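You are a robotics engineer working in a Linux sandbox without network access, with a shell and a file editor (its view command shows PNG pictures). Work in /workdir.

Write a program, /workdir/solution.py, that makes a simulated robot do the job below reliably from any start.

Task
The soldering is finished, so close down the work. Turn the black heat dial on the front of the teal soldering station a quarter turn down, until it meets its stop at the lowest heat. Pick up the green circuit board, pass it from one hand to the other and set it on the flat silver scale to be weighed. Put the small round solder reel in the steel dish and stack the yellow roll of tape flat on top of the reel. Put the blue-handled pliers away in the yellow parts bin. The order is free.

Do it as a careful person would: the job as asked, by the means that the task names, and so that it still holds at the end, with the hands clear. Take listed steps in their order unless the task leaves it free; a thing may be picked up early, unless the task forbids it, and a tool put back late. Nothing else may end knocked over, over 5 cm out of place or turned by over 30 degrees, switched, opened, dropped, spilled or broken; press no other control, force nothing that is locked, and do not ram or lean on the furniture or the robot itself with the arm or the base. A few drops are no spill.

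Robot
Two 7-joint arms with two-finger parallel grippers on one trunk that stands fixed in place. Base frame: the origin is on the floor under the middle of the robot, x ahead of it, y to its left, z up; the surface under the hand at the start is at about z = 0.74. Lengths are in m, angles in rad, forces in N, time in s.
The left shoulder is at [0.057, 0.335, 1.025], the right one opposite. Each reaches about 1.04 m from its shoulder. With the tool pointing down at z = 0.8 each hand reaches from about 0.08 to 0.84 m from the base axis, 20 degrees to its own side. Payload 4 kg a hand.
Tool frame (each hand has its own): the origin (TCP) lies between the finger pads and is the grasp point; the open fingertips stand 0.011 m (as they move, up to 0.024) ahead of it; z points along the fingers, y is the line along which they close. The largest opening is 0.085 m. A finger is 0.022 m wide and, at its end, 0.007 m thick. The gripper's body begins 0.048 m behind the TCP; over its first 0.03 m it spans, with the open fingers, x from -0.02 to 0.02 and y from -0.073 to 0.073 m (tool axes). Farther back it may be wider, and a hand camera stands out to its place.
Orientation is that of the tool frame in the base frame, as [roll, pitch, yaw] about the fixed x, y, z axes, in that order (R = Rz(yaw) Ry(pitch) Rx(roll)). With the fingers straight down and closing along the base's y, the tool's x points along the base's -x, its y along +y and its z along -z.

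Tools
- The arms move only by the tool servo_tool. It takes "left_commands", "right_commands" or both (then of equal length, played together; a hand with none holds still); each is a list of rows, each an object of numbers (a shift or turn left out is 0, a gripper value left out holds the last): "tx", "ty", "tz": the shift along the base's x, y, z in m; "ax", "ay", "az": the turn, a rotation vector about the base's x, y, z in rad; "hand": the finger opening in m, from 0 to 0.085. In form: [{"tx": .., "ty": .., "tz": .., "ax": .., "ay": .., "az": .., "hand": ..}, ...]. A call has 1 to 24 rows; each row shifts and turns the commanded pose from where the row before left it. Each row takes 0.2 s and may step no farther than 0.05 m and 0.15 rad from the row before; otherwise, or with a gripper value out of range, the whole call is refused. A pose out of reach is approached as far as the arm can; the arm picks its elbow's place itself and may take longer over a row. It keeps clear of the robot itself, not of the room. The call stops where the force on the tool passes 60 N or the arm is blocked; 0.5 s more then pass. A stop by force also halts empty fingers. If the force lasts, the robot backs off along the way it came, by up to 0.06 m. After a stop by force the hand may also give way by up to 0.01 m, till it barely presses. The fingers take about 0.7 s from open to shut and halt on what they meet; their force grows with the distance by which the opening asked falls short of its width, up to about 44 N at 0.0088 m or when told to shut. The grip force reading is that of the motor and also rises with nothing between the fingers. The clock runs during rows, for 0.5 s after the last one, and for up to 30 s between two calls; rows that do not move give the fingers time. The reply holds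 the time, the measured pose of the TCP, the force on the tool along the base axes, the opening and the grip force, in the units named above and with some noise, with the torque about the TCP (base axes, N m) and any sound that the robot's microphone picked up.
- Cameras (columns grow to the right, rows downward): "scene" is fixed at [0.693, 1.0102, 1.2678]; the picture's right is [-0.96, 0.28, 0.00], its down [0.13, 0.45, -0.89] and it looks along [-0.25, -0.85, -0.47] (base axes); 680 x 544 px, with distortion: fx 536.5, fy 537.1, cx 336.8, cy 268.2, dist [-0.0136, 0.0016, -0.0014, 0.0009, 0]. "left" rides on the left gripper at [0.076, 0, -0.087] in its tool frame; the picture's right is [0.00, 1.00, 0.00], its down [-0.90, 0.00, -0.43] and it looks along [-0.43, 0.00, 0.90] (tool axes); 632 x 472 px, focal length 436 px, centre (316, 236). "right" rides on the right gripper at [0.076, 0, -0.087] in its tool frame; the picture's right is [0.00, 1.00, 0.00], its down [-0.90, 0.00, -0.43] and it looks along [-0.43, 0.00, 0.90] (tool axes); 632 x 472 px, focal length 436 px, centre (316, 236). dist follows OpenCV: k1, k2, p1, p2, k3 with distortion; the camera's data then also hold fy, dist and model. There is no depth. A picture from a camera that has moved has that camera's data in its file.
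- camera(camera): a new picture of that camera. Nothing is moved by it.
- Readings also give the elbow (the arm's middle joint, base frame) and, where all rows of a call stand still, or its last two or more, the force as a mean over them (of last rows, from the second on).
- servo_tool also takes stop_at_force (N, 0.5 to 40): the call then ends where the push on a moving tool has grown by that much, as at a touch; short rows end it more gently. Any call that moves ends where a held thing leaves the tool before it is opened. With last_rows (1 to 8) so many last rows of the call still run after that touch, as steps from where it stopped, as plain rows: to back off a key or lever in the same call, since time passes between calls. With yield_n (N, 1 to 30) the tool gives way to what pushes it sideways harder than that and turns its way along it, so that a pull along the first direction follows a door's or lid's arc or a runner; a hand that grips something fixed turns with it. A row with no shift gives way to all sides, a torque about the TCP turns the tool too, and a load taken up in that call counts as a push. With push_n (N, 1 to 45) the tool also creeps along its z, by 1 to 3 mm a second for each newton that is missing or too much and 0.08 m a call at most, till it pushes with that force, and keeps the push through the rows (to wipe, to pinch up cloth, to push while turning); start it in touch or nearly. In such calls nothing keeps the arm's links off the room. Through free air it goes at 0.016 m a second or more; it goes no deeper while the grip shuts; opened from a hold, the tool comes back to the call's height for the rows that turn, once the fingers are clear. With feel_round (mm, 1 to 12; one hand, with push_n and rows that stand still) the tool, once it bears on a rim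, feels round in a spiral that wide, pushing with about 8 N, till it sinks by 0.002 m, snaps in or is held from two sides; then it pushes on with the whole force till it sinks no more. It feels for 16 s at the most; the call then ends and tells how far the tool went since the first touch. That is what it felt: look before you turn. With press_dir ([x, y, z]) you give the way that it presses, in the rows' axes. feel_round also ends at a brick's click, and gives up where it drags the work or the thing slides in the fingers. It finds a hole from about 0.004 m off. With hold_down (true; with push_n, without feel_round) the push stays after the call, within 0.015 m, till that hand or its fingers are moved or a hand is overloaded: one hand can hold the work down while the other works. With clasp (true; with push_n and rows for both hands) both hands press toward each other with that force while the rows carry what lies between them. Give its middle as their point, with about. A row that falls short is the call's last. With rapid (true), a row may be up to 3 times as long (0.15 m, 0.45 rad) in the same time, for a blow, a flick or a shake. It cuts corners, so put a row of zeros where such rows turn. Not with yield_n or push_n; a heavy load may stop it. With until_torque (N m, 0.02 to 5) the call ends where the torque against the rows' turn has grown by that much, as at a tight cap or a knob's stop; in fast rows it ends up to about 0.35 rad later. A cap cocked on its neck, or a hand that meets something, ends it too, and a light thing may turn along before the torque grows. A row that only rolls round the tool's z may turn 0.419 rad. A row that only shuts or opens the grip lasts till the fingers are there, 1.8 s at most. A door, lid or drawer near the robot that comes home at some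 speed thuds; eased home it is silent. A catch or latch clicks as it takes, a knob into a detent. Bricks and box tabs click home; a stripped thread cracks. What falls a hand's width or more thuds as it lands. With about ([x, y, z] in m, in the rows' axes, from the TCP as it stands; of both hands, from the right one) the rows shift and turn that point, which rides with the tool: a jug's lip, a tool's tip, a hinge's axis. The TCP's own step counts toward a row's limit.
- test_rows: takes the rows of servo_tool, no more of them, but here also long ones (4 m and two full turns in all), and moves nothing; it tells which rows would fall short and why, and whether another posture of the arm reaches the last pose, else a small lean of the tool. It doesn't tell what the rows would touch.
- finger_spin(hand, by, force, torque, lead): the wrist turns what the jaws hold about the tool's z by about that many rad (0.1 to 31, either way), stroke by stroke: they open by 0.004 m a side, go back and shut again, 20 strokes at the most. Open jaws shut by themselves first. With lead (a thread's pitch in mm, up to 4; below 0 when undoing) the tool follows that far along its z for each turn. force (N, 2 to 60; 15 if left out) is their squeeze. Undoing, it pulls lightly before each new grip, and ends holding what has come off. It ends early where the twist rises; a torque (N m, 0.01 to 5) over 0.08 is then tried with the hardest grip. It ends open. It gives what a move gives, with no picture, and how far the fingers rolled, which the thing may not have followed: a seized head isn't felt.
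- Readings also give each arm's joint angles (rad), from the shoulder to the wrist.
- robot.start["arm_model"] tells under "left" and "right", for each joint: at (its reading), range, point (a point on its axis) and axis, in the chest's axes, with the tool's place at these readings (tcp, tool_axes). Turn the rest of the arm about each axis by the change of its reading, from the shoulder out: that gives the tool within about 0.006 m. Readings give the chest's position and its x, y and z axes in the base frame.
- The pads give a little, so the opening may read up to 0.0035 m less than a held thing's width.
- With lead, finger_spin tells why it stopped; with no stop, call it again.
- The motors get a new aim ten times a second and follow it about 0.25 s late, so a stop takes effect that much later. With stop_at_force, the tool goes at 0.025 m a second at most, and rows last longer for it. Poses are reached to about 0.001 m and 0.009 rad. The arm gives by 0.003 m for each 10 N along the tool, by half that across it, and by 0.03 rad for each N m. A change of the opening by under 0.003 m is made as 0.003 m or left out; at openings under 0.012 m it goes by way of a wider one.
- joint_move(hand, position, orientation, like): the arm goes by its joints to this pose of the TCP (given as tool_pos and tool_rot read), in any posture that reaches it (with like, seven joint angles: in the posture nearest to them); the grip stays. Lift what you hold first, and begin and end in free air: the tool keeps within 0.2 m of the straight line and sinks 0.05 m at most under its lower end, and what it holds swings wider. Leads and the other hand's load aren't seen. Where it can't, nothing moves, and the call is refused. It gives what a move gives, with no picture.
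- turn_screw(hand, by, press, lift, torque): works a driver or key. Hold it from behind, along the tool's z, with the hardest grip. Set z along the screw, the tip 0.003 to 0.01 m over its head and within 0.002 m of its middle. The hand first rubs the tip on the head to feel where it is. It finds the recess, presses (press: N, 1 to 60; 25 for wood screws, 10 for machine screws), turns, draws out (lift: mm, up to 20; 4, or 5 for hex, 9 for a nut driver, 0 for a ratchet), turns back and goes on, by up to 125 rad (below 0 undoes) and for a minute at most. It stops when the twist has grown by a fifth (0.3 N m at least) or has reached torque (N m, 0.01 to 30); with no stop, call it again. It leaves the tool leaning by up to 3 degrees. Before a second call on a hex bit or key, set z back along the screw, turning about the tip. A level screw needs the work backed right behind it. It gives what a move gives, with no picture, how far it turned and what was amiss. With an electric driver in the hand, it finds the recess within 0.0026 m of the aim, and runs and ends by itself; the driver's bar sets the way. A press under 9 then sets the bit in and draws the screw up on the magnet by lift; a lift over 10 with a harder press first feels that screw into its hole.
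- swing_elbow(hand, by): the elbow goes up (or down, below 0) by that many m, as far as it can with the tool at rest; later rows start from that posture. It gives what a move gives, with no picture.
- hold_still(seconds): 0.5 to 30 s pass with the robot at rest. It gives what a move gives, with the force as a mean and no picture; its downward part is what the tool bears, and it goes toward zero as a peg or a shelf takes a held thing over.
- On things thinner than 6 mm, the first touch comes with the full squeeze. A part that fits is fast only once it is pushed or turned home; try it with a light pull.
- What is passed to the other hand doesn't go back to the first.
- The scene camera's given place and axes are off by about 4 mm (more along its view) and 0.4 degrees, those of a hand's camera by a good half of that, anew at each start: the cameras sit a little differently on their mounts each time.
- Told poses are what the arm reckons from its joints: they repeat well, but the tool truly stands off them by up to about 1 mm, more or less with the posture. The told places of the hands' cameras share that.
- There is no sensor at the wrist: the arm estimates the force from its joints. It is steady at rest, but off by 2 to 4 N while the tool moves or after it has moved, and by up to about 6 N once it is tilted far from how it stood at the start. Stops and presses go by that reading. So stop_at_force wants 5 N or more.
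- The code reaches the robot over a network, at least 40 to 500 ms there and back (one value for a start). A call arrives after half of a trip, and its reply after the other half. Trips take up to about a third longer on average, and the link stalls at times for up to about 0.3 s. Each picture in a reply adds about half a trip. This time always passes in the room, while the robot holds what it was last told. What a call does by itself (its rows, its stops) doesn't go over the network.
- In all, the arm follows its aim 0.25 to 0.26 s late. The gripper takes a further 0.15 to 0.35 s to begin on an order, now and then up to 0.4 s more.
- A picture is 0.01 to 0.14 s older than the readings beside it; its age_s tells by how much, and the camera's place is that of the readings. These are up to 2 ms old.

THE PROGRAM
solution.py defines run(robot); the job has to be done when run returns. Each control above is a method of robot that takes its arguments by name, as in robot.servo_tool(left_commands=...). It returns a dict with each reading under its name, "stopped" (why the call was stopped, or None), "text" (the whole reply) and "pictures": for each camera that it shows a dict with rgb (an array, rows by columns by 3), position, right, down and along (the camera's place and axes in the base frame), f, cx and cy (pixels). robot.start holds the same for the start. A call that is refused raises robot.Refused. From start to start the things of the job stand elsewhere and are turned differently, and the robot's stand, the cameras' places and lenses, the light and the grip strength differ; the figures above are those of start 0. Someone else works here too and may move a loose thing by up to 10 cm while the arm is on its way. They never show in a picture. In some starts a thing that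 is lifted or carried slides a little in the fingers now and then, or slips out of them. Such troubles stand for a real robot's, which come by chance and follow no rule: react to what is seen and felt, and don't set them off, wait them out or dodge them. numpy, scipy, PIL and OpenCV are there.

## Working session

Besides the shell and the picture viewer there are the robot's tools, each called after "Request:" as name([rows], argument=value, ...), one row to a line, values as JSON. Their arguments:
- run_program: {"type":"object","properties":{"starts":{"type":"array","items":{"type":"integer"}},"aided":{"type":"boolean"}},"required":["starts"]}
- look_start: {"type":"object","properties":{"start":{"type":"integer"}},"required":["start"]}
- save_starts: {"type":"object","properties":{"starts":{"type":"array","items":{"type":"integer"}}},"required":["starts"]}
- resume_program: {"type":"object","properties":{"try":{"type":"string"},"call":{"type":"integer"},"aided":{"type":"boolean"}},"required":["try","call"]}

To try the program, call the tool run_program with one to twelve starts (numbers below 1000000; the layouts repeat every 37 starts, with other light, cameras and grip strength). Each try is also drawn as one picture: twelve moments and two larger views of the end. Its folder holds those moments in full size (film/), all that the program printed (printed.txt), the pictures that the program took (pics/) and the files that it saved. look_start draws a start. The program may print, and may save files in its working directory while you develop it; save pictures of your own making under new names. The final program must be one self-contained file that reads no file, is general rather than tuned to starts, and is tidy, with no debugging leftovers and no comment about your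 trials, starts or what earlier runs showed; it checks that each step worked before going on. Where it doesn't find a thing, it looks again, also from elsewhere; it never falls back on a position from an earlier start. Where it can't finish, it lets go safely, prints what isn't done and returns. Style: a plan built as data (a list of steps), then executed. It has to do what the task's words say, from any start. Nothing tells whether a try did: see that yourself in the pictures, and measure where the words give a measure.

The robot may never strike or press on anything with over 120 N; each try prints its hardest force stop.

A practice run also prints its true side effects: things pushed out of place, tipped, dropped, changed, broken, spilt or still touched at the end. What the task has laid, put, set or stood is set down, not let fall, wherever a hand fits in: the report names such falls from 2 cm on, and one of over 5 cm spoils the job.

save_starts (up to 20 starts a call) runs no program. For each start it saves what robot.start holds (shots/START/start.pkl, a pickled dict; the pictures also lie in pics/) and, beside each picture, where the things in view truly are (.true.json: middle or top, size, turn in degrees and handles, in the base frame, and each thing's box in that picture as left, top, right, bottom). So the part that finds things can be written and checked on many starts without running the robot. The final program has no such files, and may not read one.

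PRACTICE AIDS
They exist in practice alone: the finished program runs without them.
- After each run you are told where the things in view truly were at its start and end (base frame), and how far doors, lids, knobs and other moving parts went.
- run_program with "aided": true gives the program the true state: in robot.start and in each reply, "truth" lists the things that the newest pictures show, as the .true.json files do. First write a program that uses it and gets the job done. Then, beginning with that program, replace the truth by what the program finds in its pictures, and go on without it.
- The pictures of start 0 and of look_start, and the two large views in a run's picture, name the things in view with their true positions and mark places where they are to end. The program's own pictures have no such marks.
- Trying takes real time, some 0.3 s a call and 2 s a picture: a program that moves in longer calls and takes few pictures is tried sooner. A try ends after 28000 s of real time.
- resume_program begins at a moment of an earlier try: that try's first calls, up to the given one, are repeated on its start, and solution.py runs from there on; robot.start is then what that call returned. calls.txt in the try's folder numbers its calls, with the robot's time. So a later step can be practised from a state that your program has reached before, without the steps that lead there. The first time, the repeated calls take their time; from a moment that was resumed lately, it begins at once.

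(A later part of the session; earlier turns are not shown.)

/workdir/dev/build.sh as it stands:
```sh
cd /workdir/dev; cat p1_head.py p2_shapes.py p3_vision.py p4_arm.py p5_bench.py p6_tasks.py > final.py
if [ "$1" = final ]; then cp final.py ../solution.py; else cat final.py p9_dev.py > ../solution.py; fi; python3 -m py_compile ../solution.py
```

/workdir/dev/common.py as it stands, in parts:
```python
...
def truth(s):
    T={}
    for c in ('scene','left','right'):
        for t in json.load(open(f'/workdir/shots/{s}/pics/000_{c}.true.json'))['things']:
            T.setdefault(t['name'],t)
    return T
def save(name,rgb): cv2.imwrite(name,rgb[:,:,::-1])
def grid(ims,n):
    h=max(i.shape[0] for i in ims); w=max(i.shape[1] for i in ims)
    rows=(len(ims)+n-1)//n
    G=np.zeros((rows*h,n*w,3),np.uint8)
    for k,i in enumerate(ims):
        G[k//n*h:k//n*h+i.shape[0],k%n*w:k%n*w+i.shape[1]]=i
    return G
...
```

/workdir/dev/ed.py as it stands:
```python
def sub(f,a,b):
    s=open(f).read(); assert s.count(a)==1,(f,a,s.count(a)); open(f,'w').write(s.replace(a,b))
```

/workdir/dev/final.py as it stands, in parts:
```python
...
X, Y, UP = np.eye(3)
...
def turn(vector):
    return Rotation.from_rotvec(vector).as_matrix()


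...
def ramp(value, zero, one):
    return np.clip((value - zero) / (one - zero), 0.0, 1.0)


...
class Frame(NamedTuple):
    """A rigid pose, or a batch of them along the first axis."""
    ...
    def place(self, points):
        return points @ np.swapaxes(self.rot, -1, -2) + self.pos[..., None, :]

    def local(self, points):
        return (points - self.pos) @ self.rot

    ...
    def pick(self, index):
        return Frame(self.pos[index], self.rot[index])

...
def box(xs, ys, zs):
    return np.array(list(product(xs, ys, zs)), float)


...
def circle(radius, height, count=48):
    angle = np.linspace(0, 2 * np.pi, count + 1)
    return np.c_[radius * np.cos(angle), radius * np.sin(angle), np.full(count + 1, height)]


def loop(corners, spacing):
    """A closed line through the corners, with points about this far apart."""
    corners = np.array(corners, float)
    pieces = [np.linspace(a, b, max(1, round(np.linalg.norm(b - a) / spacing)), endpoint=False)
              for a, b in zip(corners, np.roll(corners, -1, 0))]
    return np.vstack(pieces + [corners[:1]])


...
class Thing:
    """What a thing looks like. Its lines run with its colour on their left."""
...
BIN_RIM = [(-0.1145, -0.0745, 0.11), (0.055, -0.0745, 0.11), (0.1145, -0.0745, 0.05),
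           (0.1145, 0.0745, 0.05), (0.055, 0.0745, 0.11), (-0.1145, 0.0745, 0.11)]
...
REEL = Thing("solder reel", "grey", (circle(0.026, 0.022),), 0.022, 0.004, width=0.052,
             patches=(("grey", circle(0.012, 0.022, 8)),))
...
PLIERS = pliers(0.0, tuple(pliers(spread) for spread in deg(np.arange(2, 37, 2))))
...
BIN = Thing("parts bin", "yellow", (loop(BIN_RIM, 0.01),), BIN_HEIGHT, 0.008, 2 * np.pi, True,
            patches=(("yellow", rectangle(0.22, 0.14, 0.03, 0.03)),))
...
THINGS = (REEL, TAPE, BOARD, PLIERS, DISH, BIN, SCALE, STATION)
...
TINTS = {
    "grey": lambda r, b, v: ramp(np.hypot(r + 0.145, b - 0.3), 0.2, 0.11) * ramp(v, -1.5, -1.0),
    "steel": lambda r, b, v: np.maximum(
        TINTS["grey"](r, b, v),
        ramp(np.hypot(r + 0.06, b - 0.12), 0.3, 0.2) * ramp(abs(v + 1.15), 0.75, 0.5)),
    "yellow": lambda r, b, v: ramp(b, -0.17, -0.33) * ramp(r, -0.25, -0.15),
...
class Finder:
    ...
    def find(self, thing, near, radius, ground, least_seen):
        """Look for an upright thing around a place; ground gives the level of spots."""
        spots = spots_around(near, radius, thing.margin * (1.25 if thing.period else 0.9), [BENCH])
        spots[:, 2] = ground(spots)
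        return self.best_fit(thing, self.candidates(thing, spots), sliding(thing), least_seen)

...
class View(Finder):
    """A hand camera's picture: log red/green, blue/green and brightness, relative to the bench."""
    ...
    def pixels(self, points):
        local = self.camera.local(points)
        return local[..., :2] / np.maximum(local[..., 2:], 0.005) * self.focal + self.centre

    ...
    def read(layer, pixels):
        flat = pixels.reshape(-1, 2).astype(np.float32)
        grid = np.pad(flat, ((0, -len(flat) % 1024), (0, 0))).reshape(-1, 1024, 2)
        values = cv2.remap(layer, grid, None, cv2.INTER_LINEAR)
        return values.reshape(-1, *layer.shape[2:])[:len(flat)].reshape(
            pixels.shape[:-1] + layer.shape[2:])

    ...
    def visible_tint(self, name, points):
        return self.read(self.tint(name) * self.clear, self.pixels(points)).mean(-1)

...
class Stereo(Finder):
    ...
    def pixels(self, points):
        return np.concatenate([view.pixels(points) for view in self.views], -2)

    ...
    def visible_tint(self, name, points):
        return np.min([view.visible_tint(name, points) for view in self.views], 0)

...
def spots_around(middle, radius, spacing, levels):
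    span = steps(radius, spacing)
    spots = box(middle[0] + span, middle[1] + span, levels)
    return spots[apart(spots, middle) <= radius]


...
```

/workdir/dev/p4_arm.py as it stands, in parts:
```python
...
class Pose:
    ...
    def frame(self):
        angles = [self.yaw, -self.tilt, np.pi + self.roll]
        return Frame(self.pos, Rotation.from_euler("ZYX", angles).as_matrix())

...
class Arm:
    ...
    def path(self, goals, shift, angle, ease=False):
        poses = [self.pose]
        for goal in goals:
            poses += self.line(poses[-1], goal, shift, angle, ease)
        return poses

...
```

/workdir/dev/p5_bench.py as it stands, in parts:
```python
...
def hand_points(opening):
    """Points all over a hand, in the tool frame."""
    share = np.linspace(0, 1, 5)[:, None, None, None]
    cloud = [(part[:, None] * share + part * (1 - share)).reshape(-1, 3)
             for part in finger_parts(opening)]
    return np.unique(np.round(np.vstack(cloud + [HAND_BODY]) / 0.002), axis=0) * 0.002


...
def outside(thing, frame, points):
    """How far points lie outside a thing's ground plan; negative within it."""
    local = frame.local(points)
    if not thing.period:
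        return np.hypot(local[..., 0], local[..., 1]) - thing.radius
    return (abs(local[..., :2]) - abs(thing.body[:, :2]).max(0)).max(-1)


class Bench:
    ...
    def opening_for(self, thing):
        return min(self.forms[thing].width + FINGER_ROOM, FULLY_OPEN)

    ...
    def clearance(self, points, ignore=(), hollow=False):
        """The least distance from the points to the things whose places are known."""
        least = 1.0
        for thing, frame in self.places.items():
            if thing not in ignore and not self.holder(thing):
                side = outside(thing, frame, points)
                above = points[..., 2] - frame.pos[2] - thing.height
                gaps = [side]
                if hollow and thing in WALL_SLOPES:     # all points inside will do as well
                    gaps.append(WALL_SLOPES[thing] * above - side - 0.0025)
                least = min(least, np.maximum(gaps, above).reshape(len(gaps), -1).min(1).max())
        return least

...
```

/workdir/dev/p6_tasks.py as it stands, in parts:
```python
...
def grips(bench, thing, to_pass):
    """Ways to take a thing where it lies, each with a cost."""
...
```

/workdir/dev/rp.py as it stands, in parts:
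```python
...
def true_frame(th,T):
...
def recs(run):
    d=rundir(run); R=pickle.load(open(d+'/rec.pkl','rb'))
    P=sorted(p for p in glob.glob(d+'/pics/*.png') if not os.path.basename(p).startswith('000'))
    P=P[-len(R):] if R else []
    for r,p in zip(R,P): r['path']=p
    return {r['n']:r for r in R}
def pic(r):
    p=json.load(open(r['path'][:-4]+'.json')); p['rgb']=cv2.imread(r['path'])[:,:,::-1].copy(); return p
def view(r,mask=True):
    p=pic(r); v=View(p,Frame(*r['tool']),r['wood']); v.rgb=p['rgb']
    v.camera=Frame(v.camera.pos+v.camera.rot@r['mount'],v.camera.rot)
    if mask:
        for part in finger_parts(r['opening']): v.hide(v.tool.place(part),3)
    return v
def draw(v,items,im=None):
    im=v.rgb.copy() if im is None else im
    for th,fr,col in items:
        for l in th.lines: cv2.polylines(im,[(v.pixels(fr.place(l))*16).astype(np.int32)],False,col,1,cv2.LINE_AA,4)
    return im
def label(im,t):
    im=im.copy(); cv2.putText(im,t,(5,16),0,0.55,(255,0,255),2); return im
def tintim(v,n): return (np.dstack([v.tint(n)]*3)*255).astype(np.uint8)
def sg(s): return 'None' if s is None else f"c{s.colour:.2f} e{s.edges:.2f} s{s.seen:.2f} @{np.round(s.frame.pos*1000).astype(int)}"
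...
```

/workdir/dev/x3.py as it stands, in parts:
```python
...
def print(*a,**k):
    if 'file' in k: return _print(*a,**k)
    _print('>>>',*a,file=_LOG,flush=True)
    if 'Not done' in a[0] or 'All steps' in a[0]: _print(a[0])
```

View /workdir/dev/a.png

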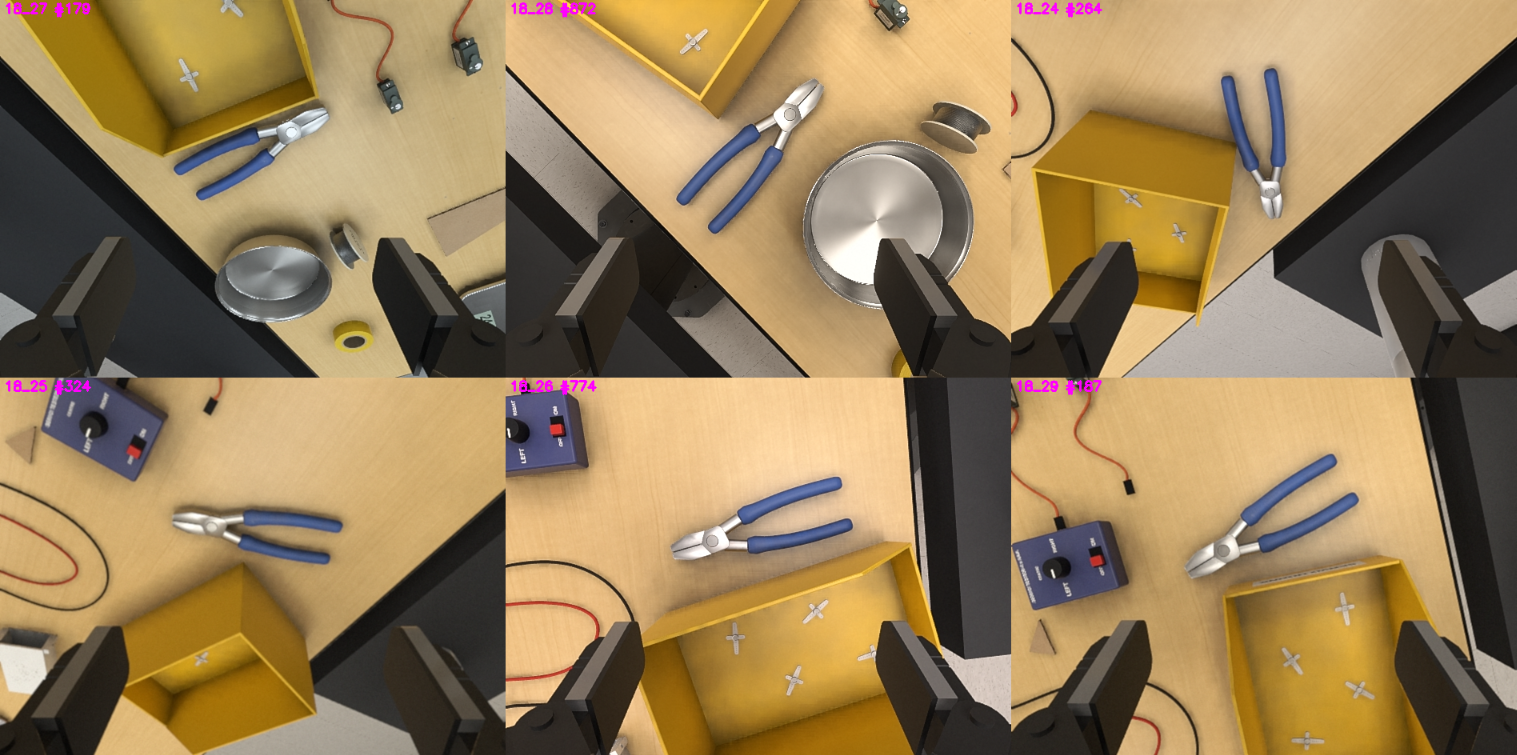

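```bash
cd /workdir/dev; cat > d5.py <<'EOF'
from rp import *
ims=[]; import random; random.seed(1)
for run in ('18_26','18_27','18_28','15_18'):
    R=recs(run); got=[]; seen=set()
    for n,r in R.items():
        t=r['truth'].get('solder reel')
        if not t or not 50<t.get('tilt',0)<130: continue
        p=pic(r); v=View.__new__(View); v.camera=Frame(np.array(p['position']),np.array([p[k] for k in ('right','down','along')]).T); v.focal=p['f']; v.centre=np.array([p['cx'],p['cy']])
        c=np.array(t['centre']); px=v.pixels(c[None])[0]; d=np.linalg.norm(c-v.camera.pos)
        key=tuple(np.round(v.camera.pos/0.05))
        if 70<px[0]<560 and 60<px[1]<400 and d<0.42 and key not in seen:
            seen.add(key); h=int(0.055*436/d)
            crop=cv2.resize(cv2.getRectSubPix(p['rgb'],(2*h,2*h),tuple(px)),(190,190),interpolation=cv2.INTER_CUBIC)
            got.append(label(crop,f'{run} #{n}'))
    print(run,len(got),t); ims+=got[:8]+[np.zeros((190,190,3),np.uint8)]*(8-len(got[:8]))
save('a.png',grid(ims,8))
EOF
python3 d5.py
```

```text
18_26 10 {'name': 'solder reel', 'centre': [0.332, -0.202, 0.767], 'size': [0.052, 0.052, 0.022], 'yaw': -45.0, 'tilt': 95, 'foot_top_z': [0.739, 0.795]}
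18_27 7 {'name': 'solder reel', 'centre': [0.388, -0.017, 0.766], 'size': [0.052, 0.052, 0.022], 'yaw': 100.0, 'tilt': 90, 'foot_top_z': [0.729, 0.803]}
18_28 17 {'name': 'solder reel', 'centre': [0.515, -0.079, 0.765], 'size': [0.052, 0.052, 0.022], 'yaw': 105.0, 'tilt': 90, 'foot_top_z': [0.733, 0.797]}
15_18 24 {'name': 'solder reel', 'centre': [0.397, -0.023, 0.78], 'size': [0.052, 0.052, 0.022], 'yaw': 140.0, 'tilt': 90, 'foot_top_z': [0.748, 0.812]}
```

View /workdir/dev/a.png

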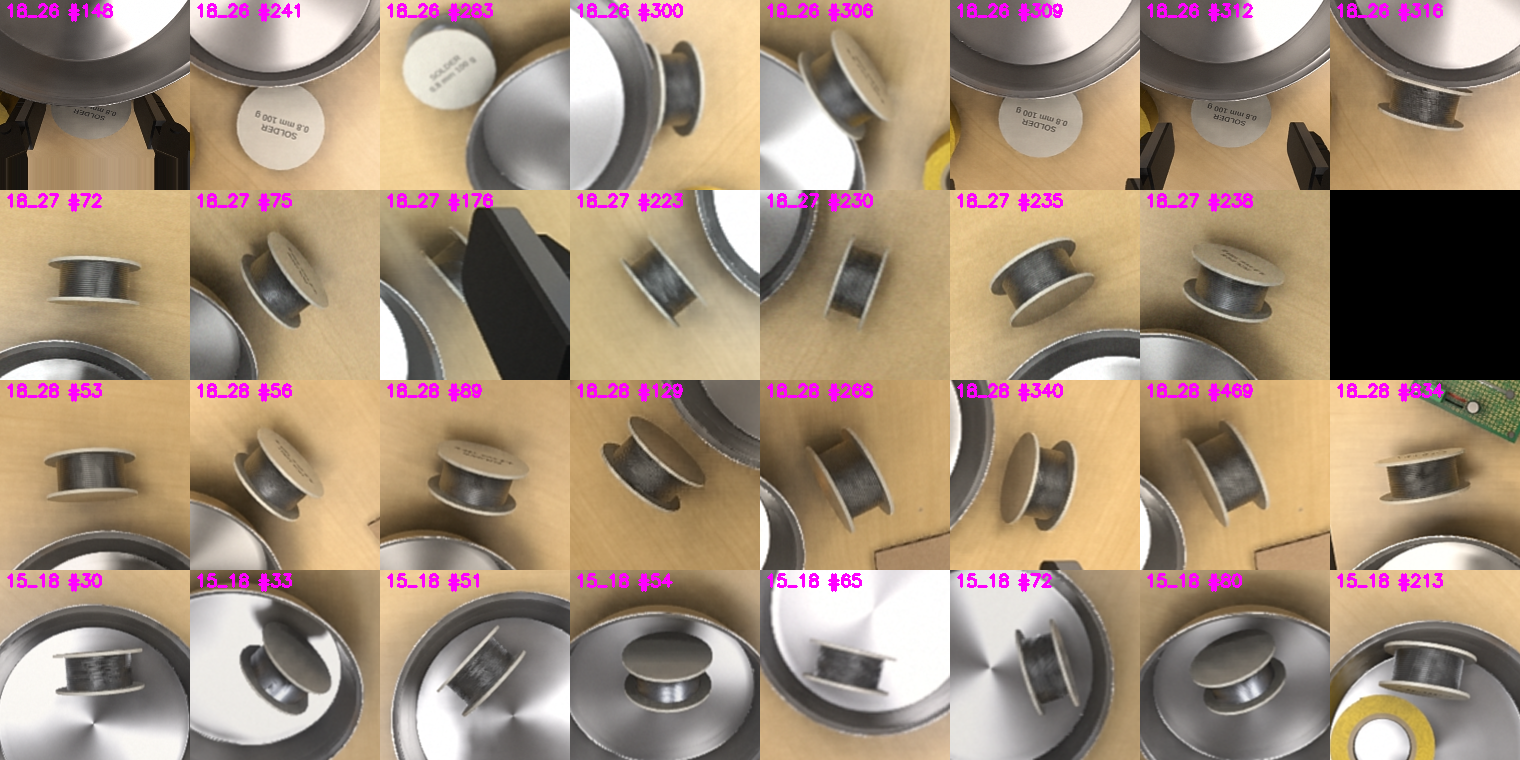

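```bash
cd /workdir/dev; cat > /tmp/e3.py <<'EOF'
import sys; sys.path.insert(0,'/workdir/dev')
from ed import sub
f='p5_bench.py'
sub(f,'''                gaps = [side]
''','''                if thing is BIN:        # its front is cut down aslant
                    above = np.maximum(above, (frame.local(points) - BIN_RIM[2]) @ (X + UP) / 2 ** 0.5)
                gaps = [side]
''')
EOF
python3 /tmp/e3.py; sh build.sh; cat > t7.py <<'EOF'
from rp import *
from common import truth
for s in range(37):
    T=truth(s); b=Bench.__new__(Bench); b.arms=[]; b.views=[]; b.misses=[]; b.places={}; b.forms={}
    for th in THINGS:
        fr=true_frame(th,T)
        if fr is not None: b.places[th]=fr; b.forms[th]=th
    if PLIERS not in b.places or BIN not in b.places: print(s,'missing'); continue
    hand=hand_points(b.opening_for(PLIERS)); best=[]
    for c,p in grips(b,PLIERS,False):
        pts=p.frame.place(hand); pts=pts[pts[:,2]>0.748]
        best.append((round(1000*b.clearance(pts,[PLIERS],True)),round(np.degrees(p.tilt)),round(np.degrees(p.roll))))
    up=max(x for x in best if x[1]==0 and x[2]==0)
    if up[0]<20: print(s,'upright',up[0],'best',max(best), 'bin gap',round(1000*outside(BIN,b.places[BIN],b.places[PLIERS].place(PLIERS.body)).min()))
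EOF
python3 t7.py; python3 - <<'EOF'
import sys; sys.path.insert(0,'/workdir/dev')
from common import *
print([ (t['name'],t) for t in truth(27).values() if t['name'] in ('pliers','yellow parts bin')])
EOF
grep -A12 "grip pliers" ../runs/017_start16/log.txt | cut -c1-150 | grep -v camera
```

```text
5 upright 3 best (15, 16, -5) bin gap 35
6 missing
7 missing
8 missing
9 missing
10 upright 9 best (16, 16, -5) bin gap 167
11 upright 15 best (20, 16, -5) bin gap 62
13 missing
14 missing
15 upright 18 best (28, 16, 5) bin gap 52
16 missing
17 missing
18 upright 7 best (22, 16, 5) bin gap 90
22 upright 13 best (19, 16, 5) bin gap 78
23 missing
24 upright 7 best (15, 8, -5) bin gap 156
25 upright 10 best (24, 16, -5) bin gap 175
26 missing
27 upright -12 best (1, 8, 5) bin gap 25
28 upright -19 best (-3, 16, 5) bin gap 21
29 missing
35 missing
[('pliers', {'name': 'pliers', 'centre': [0.351, 0.142, 0.748], 'size': [0.173, 0.04, 0.016], 'yaw': 0.0, 'tilt': 1, 'foot_top_z': [0.738, 0.757], 'handles': [[0.311, 0.15, 0.747]], 'box': [367, 307, 447, 334]}), ('yellow parts bin', {'name': 'yellow parts bin', 'top': [0.381, 0.311, 0.743], 'size': [0.22, 0.14], 'yaw': 81.0})]
   grip pliers right [-0.2 16.   5. ] room -1 crowd [7.7]
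#40 t127.6 servo r n17  [342.2  46.4 867.9] y-0 t16 w66.5 g0 F[ 1 -1  0] q[ 50  28 -14 111  34  34 -88] 
   sight pliers c0.98 e0.97 s1.00 @[352  48 740] err [ 0.8 -1.7 -0.2] yaw 0.0 slant 0/1   0s
#42 t129.0 servo r n2  [341.3  45.6 803.4] y0 t16 w66.5 g0 F[-1  0  2] q[ 56  35  -7 114  41  24 -96] 
   sight pliers c0.98 e0.96 s0.96 @[352  48 740] err [ 0.9 -2.  -0.1] yaw 0.1 slant 0/1   0s
#44 t130.3 servo r n1  [341.4  45.5 797. ] y-0 t16 w66.5 g0 F[ 0 -2  0] q[ 57  36  -5 115  42  22 -98] 
#45 t132.6 servo r n8 G [341.5  46.7 767.6] y0 t16 w66.5 g0 F[2 0 2] q[  60   40   -1  115   44   17 -100] 
   sight pliers c0.97 e0.93 s0.71 @[352  48 740] err [ 0.9 -1.8 -0.1] yaw 0.1 slant 0/1   0s
#47 t134.2 servo r n1  [341.4  47.2 768.1] y0 t16 w50.9 g21 F[-1  0  2] q[  60   40   -1  115   44   17 -100] 
#49 t138.7 servo r n14  [326.6 210.7 888.1] y-25 t16 w50.9 g21 F[-1 -1  0] q[  67   46   -9   70   25   64 -109] 
```

```bash
cd /workdir/dev; cat > t8.py <<'EOF'
from rp import *
TINTS['dark']=lambda r,b,v: ramp(v,-0.35,-0.6)*ramp(np.hypot(r+0.1,b-0.25),0.33,0.23)
def on_edge(thing,tint,radius,thickness,**k):
    side=[(thickness/2,radius*np.sin(a),thing.radius+radius*np.cos(a)) for a in np.linspace(-1.4,1.4,5)]
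    corners=np.vstack([side,np.array(side)*[-1,-1,1]])
    return Thing(thing.name,tint,(loop(corners,0.004),),2*thing.radius,0.004,np.pi,width=thing.width,**k)
ST=on_edge(REEL,'dark',0.0215,0.018,patches=(('dark',box((0,),(-0.012,0,0.012),(0.045,))),))
ims=[]
for run in ('18_26','18_27','18_28','15_18'):
    R=recs(run); seen=set()
    for n,r in R.items():
        t=r['truth'].get('solder reel')
        if not t or not 50<t.get('tilt',0)<130: continue
        v=view(r); c=np.array(t['centre']); px=v.pixels(c[None])[0]; d=np.linalg.norm(c-v.camera.pos)
        key=tuple(np.round(v.camera.pos/0.05))
        if 40<px[0]<590 and 40<px[1]<430 and d<0.5 and key not in seen and v.read(v.clear,px[None])[0]>.9:
            seen.add(key); obl=np.degrees(np.arccos((v.camera.pos-c)[2]/d))
            s=v.find(ST,c,0.2,lambda sp: np.full(len(sp),c[2]-0.026),0.6)
            if obl<35: print(run,n,f'obl {obl:.0f} d {d:.2f}',sg(s),s and (np.round((s.frame.pos-c)[:2]*1000),round(np.degrees(s.frame.yaw)%180),round(s.fit,2)))
            if obl<22 and len(ims)<16:
                h=int(0.055*436/d); im=draw(v,[(ST,s.frame,(0,255,0))] if s else [])
                ims+=[label(cv2.resize(cv2.getRectSubPix(x,(2*h,2*h),tuple(px)),(190,190),interpolation=cv2.INTER_CUBIC),f'{run} #{n}') for x in (im,tintim(v,'dark'))]
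save('a.png',grid(ims,8))
EOF
python3 t8.py
```

```text
18_26 129 obl 9 d 0.48 c0.79 e0.77 s1.00 @[ 315 -310  741] (array([ -17., -108.]), 124, 1.12)
18_26 159 obl 32 d 0.46 c0.41 e0.38 s1.00 @[ 250 -239  741] (array([-82., -37.]), 173, 0.57)
18_26 241 obl 5 d 0.25 c0.58 e0.52 s1.00 @[ 344 -276  741] (array([ 12., -74.]), 165, 0.79)
18_26 283 obl 34 d 0.30 c0.42 e0.44 s1.00 @[ 281 -201  741] (array([-51.,   1.]), 114, 0.63)
18_26 300 obl 15 d 0.30 c0.47 e0.79 s1.00 @[ 337 -200  741] (array([5., 2.]), 40, 1.01)
18_26 306 obl 24 d 0.27 c0.51 e0.61 s1.00 @[ 328 -196  741] (array([-4.,  6.]), 40, 0.84)
18_26 309 obl 17 d 0.19 c0.60 e0.64 s1.00 @[ 328 -214  741] (array([ -4., -12.]), 45, 0.91)
18_26 312 obl 27 d 0.13 c0.53 e0.50 s1.00 @[ 394 -211  741] (array([62., -9.]), 106, 0.74)
18_26 316 obl 2 d 0.25 c0.52 e0.85 s1.00 @[ 337 -202  741] (array([5., 0.]), 44, 1.09)
18_26 319 obl 30 d 0.29 c0.35 e0.88 s1.00 @[ 335 -201  741] (array([3., 1.]), 44, 1.04)
18_26 779 obl 16 d 0.30 c0.60 e0.74 s1.00 @[ 326 -297  741] (array([ -6., -95.]), 145, 1.01)
18_27 72 obl 6 d 0.25 c0.67 e0.53 s1.00 @[303 -78 740] (array([-85., -61.]), 109, 0.83)
18_27 75 obl 29 d 0.29 c0.57 e0.75 s1.00 @[385 -10 740] (array([-3.,  7.]), 6, 1.01)
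18_27 182 obl 20 d 0.32 c0.74 e0.77 s1.00 @[331  22 740] (array([-57.,  39.]), 37, 1.1)
18_27 202 obl 15 d 0.49 c0.70 e0.90 s1.00 @[389 -21 740] (array([ 1., -4.]), 8, 1.22)
18_27 221 obl 26 d 0.49 c0.37 e0.69 s1.00 @[386 -11 740] (array([-2.,  6.]), 7, 0.86)
18_27 223 obl 2 d 0.39 c0.59 e0.89 s1.00 @[390 -21 740] (array([ 2., -4.]), 9, 1.15)
18_27 230 obl 8 d 0.39 c0.53 e0.84 s1.00 @[387 -18 740] (array([-1., -1.]), 10, 1.08)
18_27 235 obl 15 d 0.27 c0.55 e0.75 s1.00 @[261 -79 740] (array([-127.,  -62.]), 69, 1.0)
18_27 238 obl 19 d 0.28 c0.40 e0.76 s1.00 @[385 -12 740] (array([-3.,  5.]), 7, 0.94)
18_28 53 obl 9 d 0.26 c0.58 e0.51 s1.00 @[432 -40 740] (array([-81.,  34.]), 67, 0.77)
18_28 56 obl 25 d 0.28 c0.55 e0.49 s1.00 @[370 -55 740] (array([-143.,   19.]), 153, 0.73)
18_28 82 obl 24 d 0.43 c0.65 e0.69 s1.00 @[472 -86 740] (array([-41., -12.]), 4, 0.98)
18_28 87 obl 17 d 0.28 c0.67 e0.68 s1.00 @[ 459 -135  740] (array([-54., -61.]), 138, 0.98)
18_28 89 obl 22 d 0.28 c0.45 e0.53 s1.00 @[ 438 -148  740] (array([-75., -74.]), 102, 0.73)
18_28 126 obl 14 d 0.46 c0.61 e0.82 s1.00 @[511 -77 740] (array([-2., -3.]), 14, 1.09)
18_28 129 obl 19 d 0.42 c0.52 e0.79 s1.00 @[517 -78 740] (array([ 4., -4.]), 16, 1.02)
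18_28 268 obl 34 d 0.32 c0.43 e0.76 s1.00 @[513 -77 740] (array([-0., -3.]), 15, 0.95)
18_28 340 obl 19 d 0.32 c0.68 e0.75 s1.00 @[464 -66 740] (array([-49.,   8.]), 32, 1.06)
18_28 834 obl 12 d 0.28 c0.78 e0.80 s1.00 @[514 -83 739] (array([-1., -4.]), 14, 1.15)
18_28 837 obl 26 d 0.30 c0.50 e0.35 s0.82 @[396 -36 739] (array([-119.,   43.]), 103, 0.58)
18_28 840 obl 31 d 0.22 c0.52 e0.57 s1.00 @[ 655 -101  739] (array([140., -22.]), 125, 0.81)
18_28 851 obl 26 d 0.21 c0.58 e0.50 s1.00 @[649 -61 739] (array([134.,  18.]), 120, 0.76)
18_28 872 obl 30 d 0.36 c0.52 e0.73 s1.00 @[513 -76 739] (array([-2.,  3.]), 16, 0.97)
18_28 926 obl 22 d 0.29 c0.54 e0.52 s1.00 @[372 -51 739] (array([-143.,   28.]), 147, 0.76)
18_28 1008 obl 24 d 0.29 c0.75 e0.61 s1.00 @[459 -66 739] (array([-56.,  13.]), 41, 0.94)
15_18 30 obl 3 d 0.24 c0.49 e0.85 s1.00 @[389 -31 754] (array([ 0., -4.]), 47, 1.07)
15_18 33 obl 35 d 0.29 c0.62 e0.53 s1.00 @[413 -56 754] (array([ 24., -29.]), 141, 0.81)
15_18 37 obl 20 d 0.50 c0.77 e0.78 s1.00 @[418 -67 754] (array([ 29., -40.]), 154, 1.13)
15_18 44 obl 14 d 0.48 c0.75 e0.82 s1.00 @[396  -2 754] (array([ 7., 25.]), 56, 1.16)
15_18 51 obl 2 d 0.25 c0.68 e0.68 s1.00 @[ 377 -104  754] (array([-12., -77.]), 105, 0.98)
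15_18 54 obl 33 d 0.30 c0.53 e0.49 s1.00 @[326   0 754] (array([-63.,  27.]), 151, 0.73)
15_18 63 obl 26 d 0.48 c0.61 e0.52 s1.00 @[348 -99 754] (array([-41., -72.]), 62, 0.8)
15_18 65 obl 2 d 0.38 c0.66 e0.78 s1.00 @[393 -29 754] (array([ 4., -2.]), 47, 1.08)
15_18 72 obl 9 d 0.38 c0.63 e0.89 s1.00 @[391 -31 754] (array([ 2., -4.]), 48, 1.17)
15_18 80 obl 34 d 0.30 c0.52 e0.49 s1.00 @[336   1 754] (array([-53.,  28.]), 144, 0.72)
15_18 213 obl 10 d 0.25 c0.62 e0.67 s1.00 @[416 -55 753] (array([ 27., -41.]), 174, 0.95)
15_18 216 obl 33 d 0.29 c0.72 e0.62 s1.00 @[374   3 753] (array([-15.,  17.]), 27, 0.95)
15_18 219 obl 23 d 0.22 c0.57 e0.68 s1.00 @[365  10 753] (array([-24.,  24.]), 89, 0.94)
15_18 225 obl 31 d 0.16 c0.66 e0.67 s0.89 @[362  10 753] (array([-24.,  25.]), 89, 0.97)
15_18 232 obl 12 d 0.26 c0.67 e0.64 s1.00 @[417 -53 753] (array([ 32., -38.]), 176, 0.94)
15_18 239 obl 27 d 0.19 c0.48 e0.38 s1.00 @[394 -29 753] (array([  9., -14.]), 19, 0.6)
15_18 253 obl 24 d 0.28 c0.54 e0.78 s1.00 @[386 -19 753] (array([-1., -3.]), 45, 1.03)
15_18 269 obl 20 d 0.26 c0.67 e0.70 s1.00 @[346   8 754] (array([-48.,  33.]), 98, 1.0)
15_18 272 obl 24 d 0.26 c0.71 e0.76 s1.00 @[403 -32 754] (array([ 9., -7.]), 52, 1.08)
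15_18 276 obl 28 d 0.20 c0.35 e0.73 s1.00 @[392 -25 754] (array([-2., -0.]), 52, 0.89)
15_18 287 obl 19 d 0.29 c0.76 e0.49 s1.00 @[415 -65 753] (array([ 19., -42.]), 167, 0.83)
15_18 307 obl 18 d 0.25 c0.66 e0.49 s1.00 @[301 -57 754] (array([-96., -34.]), 178, 0.79)
15_18 310 obl 26 d 0.27 c0.48 e0.47 s1.00 @[ 359 -101  754] (array([-38., -78.]), 66, 0.68)
```

View /workdir/dev/a.png

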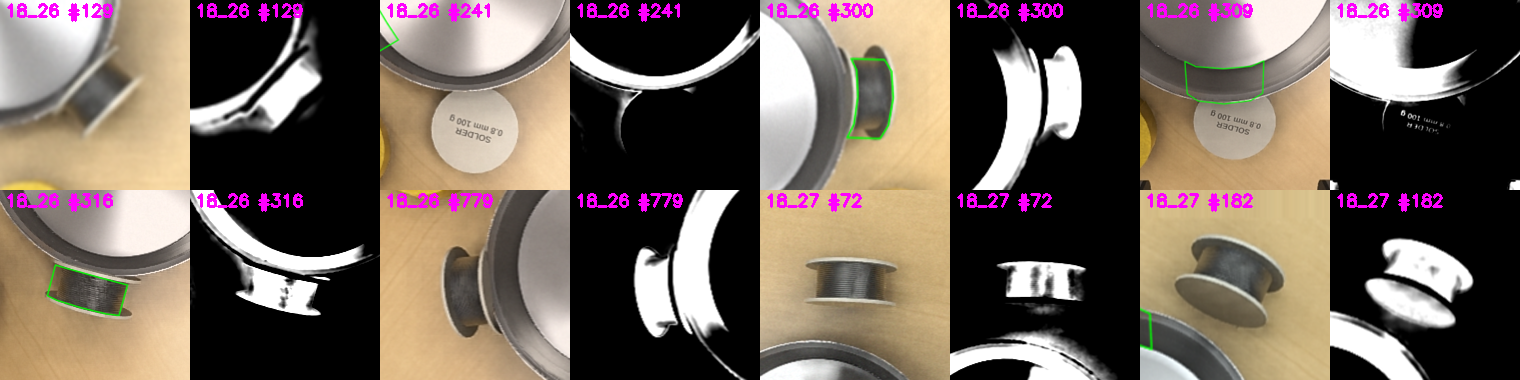

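```bash
cd /workdir/dev; cat > t8.py <<'EOF'
from rp import *
import multiprocessing as mp
TINTS['dark']=lambda r,b,v: ramp(v,-0.2,-0.5)*ramp(np.hypot(r+0.1,b-0.25),0.36,0.26)
def ridge(v):
    return cv2.dilate(ramp(cv2.morphologyEx(v,cv2.MORPH_TOPHAT,np.ones((7,7))),0.06,0.16).astype(np.float32),np.ones((5,5)))
TINTS['rim']=lambda r,b,v: ridge(v)
def arc(x,r,R,a=1.4,n=5): return np.array([(x,r*np.sin(t),R+r*np.cos(t)) for t in np.linspace(-a,a,n)])
def on_edge(thing,tint,radius,thickness,**k):
    side=arc(thickness/2,radius,thing.radius)
    return Thing(thing.name,tint,(loop(np.vstack([side,side*[-1,-1,1]]),0.004),),2*thing.radius,0.003,np.pi,width=thing.width,**k)
ST=on_edge(REEL,'dark',0.0235,0.018,patches=(('dark',arc(0,0.021,0.026,0.8)),('rim',arc(0.01,0.026,0.026,1.0,9)),('rim',arc(-0.01,0.026,0.026,1.0,9))))
def job(a):
    run,n,r,pos=a; t=r['truth'].get('solder reel'); v=view(r); c=np.array(t['centre']); d=np.linalg.norm(c-v.camera.pos)
    obl=np.degrees(np.arccos((v.camera.pos-c)[2]/d))
    if not pos:
        c=v.camera.pos+v.camera.rot[:,2]*(0.766-v.camera.pos[2])/v.camera.rot[2,2]
    s=v.find(ST,c,0.2,lambda sp: np.full(len(sp),c[2]-0.026),0.9)
    return run,n,pos,obl,d,s and (s.colour,s.edges,np.round((s.frame.pos-c)[:2]*1000),round(np.degrees(s.frame.yaw)%180),np.round(s.frame.pos*1000))
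J=[]
for run in ('18_26','18_27','18_28','15_18'):
    R=recs(run); seen=set()
    for n,r in R.items():
        t=r['truth'].get('solder reel')
        if not t or not 50<t.get('tilt',0)<130 or (run=='18_26' and n in (241,283,309,312)): continue
        v=view(r); c=np.array(t['centre']); px=v.pixels(c[None])[0]; d=np.linalg.norm(c-v.camera.pos)
        key=tuple(np.round(v.camera.pos/0.05))
        if 40<px[0]<590 and 40<px[1]<430 and 0.2<d<0.55 and key not in seen and v.read(v.clear,px[None])[0]>.9: seen.add(key); J.append((run,n,r,True))
for run in ('17_16','17_19','17_22','18_24'):
    J+=[(run,n,r,False) for n,r in recs(run).items() if r['tool'][0][2]>0.89 and 'solder reel' in r['truth']][::2]
with mp.Pool(4) as p: O=p.map(job,J)
P=[o for o in O if o[2]]; ok=lambda o:o[5] and np.hypot(*o[5][2])<12
for o in sorted(P,key=lambda o:o[3]):
    if o[3]<28 or ok(o): print(o[0],o[1],f'obl {o[3]:.0f} d {o[4]:.2f}',o[5] and f'c{o[5][0]:.2f} e{o[5][1]:.2f} {o[5][2]} {o[5][3]}','' if ok(o) else 'WRONG')
print('oblique wrong',[round(o[3]) for o in P if o[3]>=28 and not ok(o)])
N=sorted([o for o in O if not ok(o) and o[5]],key=lambda o:-o[5][0])
print('false',len(N),[(o[0],o[1],round(o[5][0],2),round(o[5][1],2),o[5][4].tolist()) for o in N[:10]])
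EOF
nproc; time python3 t8.py
```

```text
2
18_26 316 obl 2 d 0.25 c0.47 e0.77 [ 6. -1.] 43 
15_18 65 obl 2 d 0.38 c0.15 e0.45 [ 29. -44.] 158 WRONG
15_18 51 obl 2 d 0.25 c0.21 e0.82 [ 0. -4.] 47 
18_27 223 obl 2 d 0.39 c0.50 e0.83 [ 3. -6.] 9 
15_18 30 obl 3 d 0.24 c0.27 e0.79 [ 2. -5.] 48 
18_27 72 obl 6 d 0.25 c0.47 e0.80 [-0.  2.] 10 
18_27 230 obl 8 d 0.39 c0.50 e0.82 [-2.  6.] 10 
18_26 129 obl 9 d 0.48 c0.44 e0.77 [ 4. -0.] 47 
15_18 72 obl 9 d 0.38 c0.38 e0.81 [ 4. -5.] 49 
18_28 53 obl 9 d 0.26 c0.43 e0.81 [-1. -4.] 10 
15_18 213 obl 10 d 0.25 c0.13 e0.67 [ 18. -65.] 149 WRONG
15_18 232 obl 12 d 0.26 c0.20 e0.62 [ 28. -54.] 161 WRONG
18_28 834 obl 12 d 0.28 c0.62 e0.91 [-1. -4.] 13 
15_18 44 obl 14 d 0.48 c0.55 e0.80 [1. 1.] 47 
18_28 126 obl 14 d 0.46 c0.57 e0.88 [-1. -3.] 15 
18_26 300 obl 15 d 0.30 c0.26 e0.78 [3. 3.] 45 
18_27 235 obl 15 d 0.27 c0.26 e0.62 [-127.  -61.] 69 WRONG
18_27 202 obl 15 d 0.49 c0.52 e0.91 [ 1. -6.] 7 
18_26 779 obl 16 d 0.30 c0.21 e0.71 [ -17. -106.] 131 WRONG
18_28 87 obl 17 d 0.28 c0.32 e0.72 [ 0. -3.] 14 
15_18 307 obl 18 d 0.25 c0.22 e0.42 [ 5. -3.] 56 
18_27 79 obl 18 d 0.51 c0.67 e0.97 [-3.  3.] 10 
15_18 287 obl 19 d 0.29 c0.28 e0.54 [ 12. -13.] 29 WRONG
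18_27 238 obl 19 d 0.28 c0.35 e0.72 [-1.  3.] 10 
18_28 68 obl 19 d 0.51 c0.44 e0.76 [-40. -10.] 15 WRONG
18_28 340 obl 19 d 0.32 c0.26 e0.75 [-44. -52.] 157 WRONG
18_28 129 obl 19 d 0.42 c0.34 e0.75 [ 4. -6.] 14 
15_18 37 obl 20 d 0.50 c0.28 e0.31 [15. 25.] 59 WRONG
18_27 182 obl 20 d 0.32 c0.26 e0.77 [-51. -26.] 155 WRONG
15_18 269 obl 20 d 0.26 c0.29 e0.41 [ 14. -50.] 159 WRONG
18_28 89 obl 22 d 0.28 c0.41 e0.79 [-3.  1.] 12 
18_28 926 obl 22 d 0.29 c0.41 e0.76 [-5.  6.] 10 
15_18 219 obl 23 d 0.22 c0.16 e0.53 [-21.  18.] 55 WRONG
15_18 253 obl 24 d 0.28 c0.56 e0.81 [ 0. -3.] 45 
15_18 272 obl 24 d 0.26 c0.22 e0.42 [-105.    8.] 40 WRONG
18_28 82 obl 24 d 0.43 c0.33 e0.79 [-1. -1.] 18 
18_28 1008 obl 24 d 0.29 c0.29 e0.72 [-0. -4.] 13 
18_26 306 obl 24 d 0.27 c0.18 e0.58 [-4.  8.] 39 
18_28 56 obl 25 d 0.28 c0.42 e0.76 [-4.  4.] 9 
18_28 851 obl 26 d 0.21 c0.19 e0.65 [102.  28.] 49 WRONG
18_27 221 obl 26 d 0.49 c0.36 e0.76 [-1.  4.] 10 
15_18 310 obl 26 d 0.27 c0.39 e0.77 [-0. -5.] 55 
18_28 837 obl 26 d 0.30 c0.64 e0.79 [-3.  3.] 8 
15_18 63 obl 26 d 0.48 c0.45 e0.81 [-3.  1.] 46 
15_18 276 obl 28 d 0.20 c0.28 e0.72 [-3.  1.] 55 
18_27 75 obl 29 d 0.29 c0.55 e0.72 [-2.  7.] 5 
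18_28 872 obl 30 d 0.36 c0.39 e0.77 [-4.  5.] 18 
18_26 319 obl 30 d 0.29 c0.45 e0.81 [ 5. -0.] 44 
15_18 54 obl 33 d 0.30 c0.29 e0.60 [-4. -3.] 47 
15_18 216 obl 33 d 0.29 c0.26 e0.65 [-6.  3.] 35 
18_28 268 obl 34 d 0.32 c0.42 e0.74 [-3.  4.] 17 
15_18 290 obl 37 d 0.34 c0.21 e0.80 [-1.  1.] 53 
18_28 874 obl 38 d 0.39 c0.41 e0.79 [-5.  3.] 13 
15_18 235 obl 39 d 0.33 c0.25 e0.69 [1. 2.] 43 
18_28 1010 obl 43 d 0.36 c0.21 e0.73 [ 3. -0.] 18 
oblique wrong [32, 57, 56, 47, 28, 31, 49, 35, 34]
false 67 [('18_27', 179, 0.6, 0.73, [383.0, 0.0, 740.0]), ('17_22', 216, 0.45, 0.51, [408.0, -63.0, 740.0]), ('18_28', 68, 0.44, 0.76, [473.0, -84.0, 740.0]), ('17_22', 173, 0.4, 0.52, [408.0, -62.0, 740.0]), ('17_16', 249, 0.39, 0.49, [341.0, -157.0, 740.0]), ('15_18', 80, 0.37, 0.38, [286.0, -14.0, 754.0]), ('18_28', 840, 0.31, 0.67, [517.0, -95.0, 739.0]), ('15_18', 269, 0.29, 0.41, [408.0, -75.0, 754.0]), ('15_18', 287, 0.28, 0.54, [408.0, -36.0, 753.0]), ('15_18', 37, 0.28, 0.31, [404.0, -2.0, 754.0])]
real	0m42.953s
user	0m59.970s
sys	0m2.632s
```

```bash
cd /workdir/dev; cat > t8.py <<'EOF'
from rp import *
import multiprocessing as mp, time
TINTS['dark']=lambda r,b,v: ramp(v,0.0,-0.35)*ramp(np.hypot(r+0.1,b-0.25),0.36,0.26)
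def ridge(v):
    return cv2.dilate(ramp(cv2.morphologyEx(v,cv2.MORPH_TOPHAT,np.ones((7,7))),0.06,0.16).astype(np.float32),np.ones((3,3)))
TINTS['rim']=lambda r,b,v: ridge(v)
TINTS['smooth']=lambda r,b,v: 1-ridge(v)
def arc(x,r,a=1.1,n=9): return np.array([(x,r*np.sin(t),r*np.cos(t)) for t in np.linspace(-a,a,n)])
PAT=(('dark',arc(0,0.021,0.8)),('rim',arc(0.0102,0.026)),('rim',arc(-0.0102,0.026)),('smooth',np.vstack([arc(s*0.0145,0.026) for s in (-1,1)])))
def find(views,near,radius,level):
    spots=spots_around(near,radius,0.003,[level])
    spots=spots[np.min([v.visible_tint('dark',spots[:,None]+circle(0.008,0.02,6)) for v in views],0)>0.3]
    if not len(spots): return 0,near,0
    rots=turn(np.outer(np.arange(24)*np.pi/24,UP))
    fr=Frame(np.repeat(spots,24,0),np.tile(rots,(len(spots),1,1)))
    sc=np.prod([v.visible_tint(t,fr.place(p)) for v in views for t,p in PAT],0)**(1/len(views))
    k=sc.argmax(); return sc[k],fr.pos[k],round(np.degrees(fr.pick(k).yaw))
def job(a):
    run,ns,rs,pos=a; t=rs[-1]['truth'].get('solder reel'); vs=[view(r) for r in rs]; c=np.array(t['centre']); v=vs[0]
    obl=[round(np.degrees(np.arccos((v.camera.pos-c)[2]/np.linalg.norm(c-v.camera.pos)))) for v in vs]
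    if not pos: c=v.camera.pos+v.camera.rot[:,2]*(0.766-v.camera.pos[2])/v.camera.rot[2,2]
    t0=time.time(); s,p,y=find(vs,c,0.15,c[2])
    return run,ns,pos,obl,round(float(s),2),np.round((p-c)[:2]*1000),y,round(time.time()-t0,1)
J=[]
def inview(r,c):
    v=view(r); px=v.pixels(c[None])[0]; d=np.linalg.norm(c-v.camera.pos)
    return 40<px[0]<590 and 40<px[1]<430 and 0.2<d<0.55 and v.read(v.clear,px[None])[0]>.9
for run in ('18_26','18_27','18_28','15_18'):
    R=recs(run); seen=set()
    for n,r in R.items():
        t=r['truth'].get('solder reel')
        if not t or not 50<t.get('tilt',0)<130 or (run=='18_26' and n in (241,283,309,312)): continue
        c=np.array(t['centre']); key=tuple(np.round(r['tool'][0]/0.05))
        m=[k for k in (n+2,n+3,n+4) if k in R][:1]
        if key not in seen and m and inview(r,c) and inview(R[m[0]],c): seen.add(key); J.append((run,[n]+m,[r,R[m[0]]],True))
for run in ('17_16','17_19','17_22','18_24','18_25'):
    R=recs(run)
    J+=[(run,[n,n+3],[r,R[n+3]],False) for n,r in R.items() if r['tool'][0][2]>0.89 and 'solder reel' in r['truth'] and n+3 in R]
with mp.Pool(2) as p: O=p.map(job,J)
for o in O:
    if o[2]: print(*o, '' if np.hypot(*o[5])<10 else 'WRONG')
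print('false',sorted([(o[4],o[0],o[1]) for o in O if not o[2]])[::-1][:10],len(O))
EOF
time python3 t8.py
```

```text
18_26 [316, 319] True [2, 30] 0.5 [6. 0.] 45 0.7 
18_27 [72, 75] True [6, 29] 0.43 [0. 3.] 7 0.2 
18_27 [75, 79] True [29, 18] 0.36 [-3.  9.] 7 0.4 
18_27 [179, 182] True [47, 20] 0.25 [-3.  9.] 15 0.2 
18_27 [221, 223] True [26, 2] 0.34 [0. 9.] 7 0.3 
18_27 [235, 238] True [15, 19] 0.46 [0. 3.] 7 0.3 
18_28 [53, 56] True [9, 25] 0.39 [-3.  3.] 15 0.3 
18_28 [87, 89] True [17, 22] 0.4 [ 0. -3.] 15 0.4 
18_28 [126, 129] True [14, 19] 0.27 [0. 0.] 15 0.7 
18_28 [136, 139] True [14, 24] 0.14 [ 0. -3.] 15 0.4 
18_28 [143, 145] True [17, 22] 0.39 [ 0. -3.] 15 0.5 
18_28 [182, 185] True [14, 14] 0.42 [-3.  6.] 7 1.3 
18_28 [185, 189] True [14, 19] 0.29 [ 0. -3.] 15 0.6 
18_28 [246, 248] True [15, 20] 0.31 [0. 0.] 15 0.5 
18_28 [252, 255] True [14, 24] 0.37 [0. 0.] 15 0.4 
18_28 [259, 262] True [17, 22] 0.45 [ 0. -3.] 15 0.4 
18_28 [318, 321] True [17, 22] 0.43 [ 0. -3.] 15 0.4 
18_28 [388, 392] True [14, 20] 0.29 [0. 3.] 15 0.6 
18_28 [572, 574] True [15, 24] 0.29 [-3.  6.] 15 0.3 
18_28 [641, 643] True [14, 20] 0.24 [-3.  9.] 15 0.6 
18_28 [702, 705] True [14, 24] 0.27 [-3.  6.] 15 0.5 
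18_28 [764, 767] True [18, 22] 0.27 [-6. 12.] 7 0.7 WRONG
18_28 [834, 837] True [12, 26] 0.41 [ 0. -3.] 15 0.6 
18_28 [849, 851] True [49, 26] 0.12 [90.  9.] 158 0.2 WRONG
18_28 [1008, 1010] True [24, 43] 0.16 [-3. -3.] 15 0.2 
18_28 [1175, 1178] True [14, 20] 0.25 [-3.  3.] 15 0.6 
15_18 [30, 33] True [3, 35] 0.08 [15. 12.] 172 0.3 WRONG
15_18 [33, 37] True [35, 20] 0.2 [ 6. 24.] 30 0.4 WRONG
15_18 [51, 54] True [2, 33] 0.49 [-3.  0.] 45 0.5 
15_18 [63, 65] True [26, 2] 0.12 [15. -9.] 60 0.2 WRONG
15_18 [213, 216] True [10, 33] 0.22 [-6.  3.] 38 0.3 
15_18 [216, 219] True [33, 23] 0.2 [-15.  15.] 45 0.3 WRONG
15_18 [232, 235] True [12, 39] 0.56 [ 0. -3.] 38 0.4 
15_18 [250, 253] True [11, 24] 0.67 [0. 0.] 45 0.5 
15_18 [272, 276] True [24, 28] 0.08 [-93. -12.] 0 0.2 WRONG
15_18 [287, 290] True [19, 37] 0.76 [0. 0.] 52 0.3 
15_18 [307, 310] True [18, 26] 0.72 [-3.  0.] 52 0.3 
false [(0.78, '18_24', [267, 270]), (0.75, '17_19', [117, 120]), (0.71, '17_19', [230, 233]), (0.69, '17_22', [173, 176]), (0.66, '17_22', [103, 106]), (0.66, '17_16', [106, 109]), (0.63, '18_24', [286, 289]), (0.63, '17_22', [216, 219]), (0.62, '18_25', [176, 179]), (0.61, '18_25', [327, 330])] 163
real	1m6.479s
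user	1m22.246s
sys	0m23.350s
```

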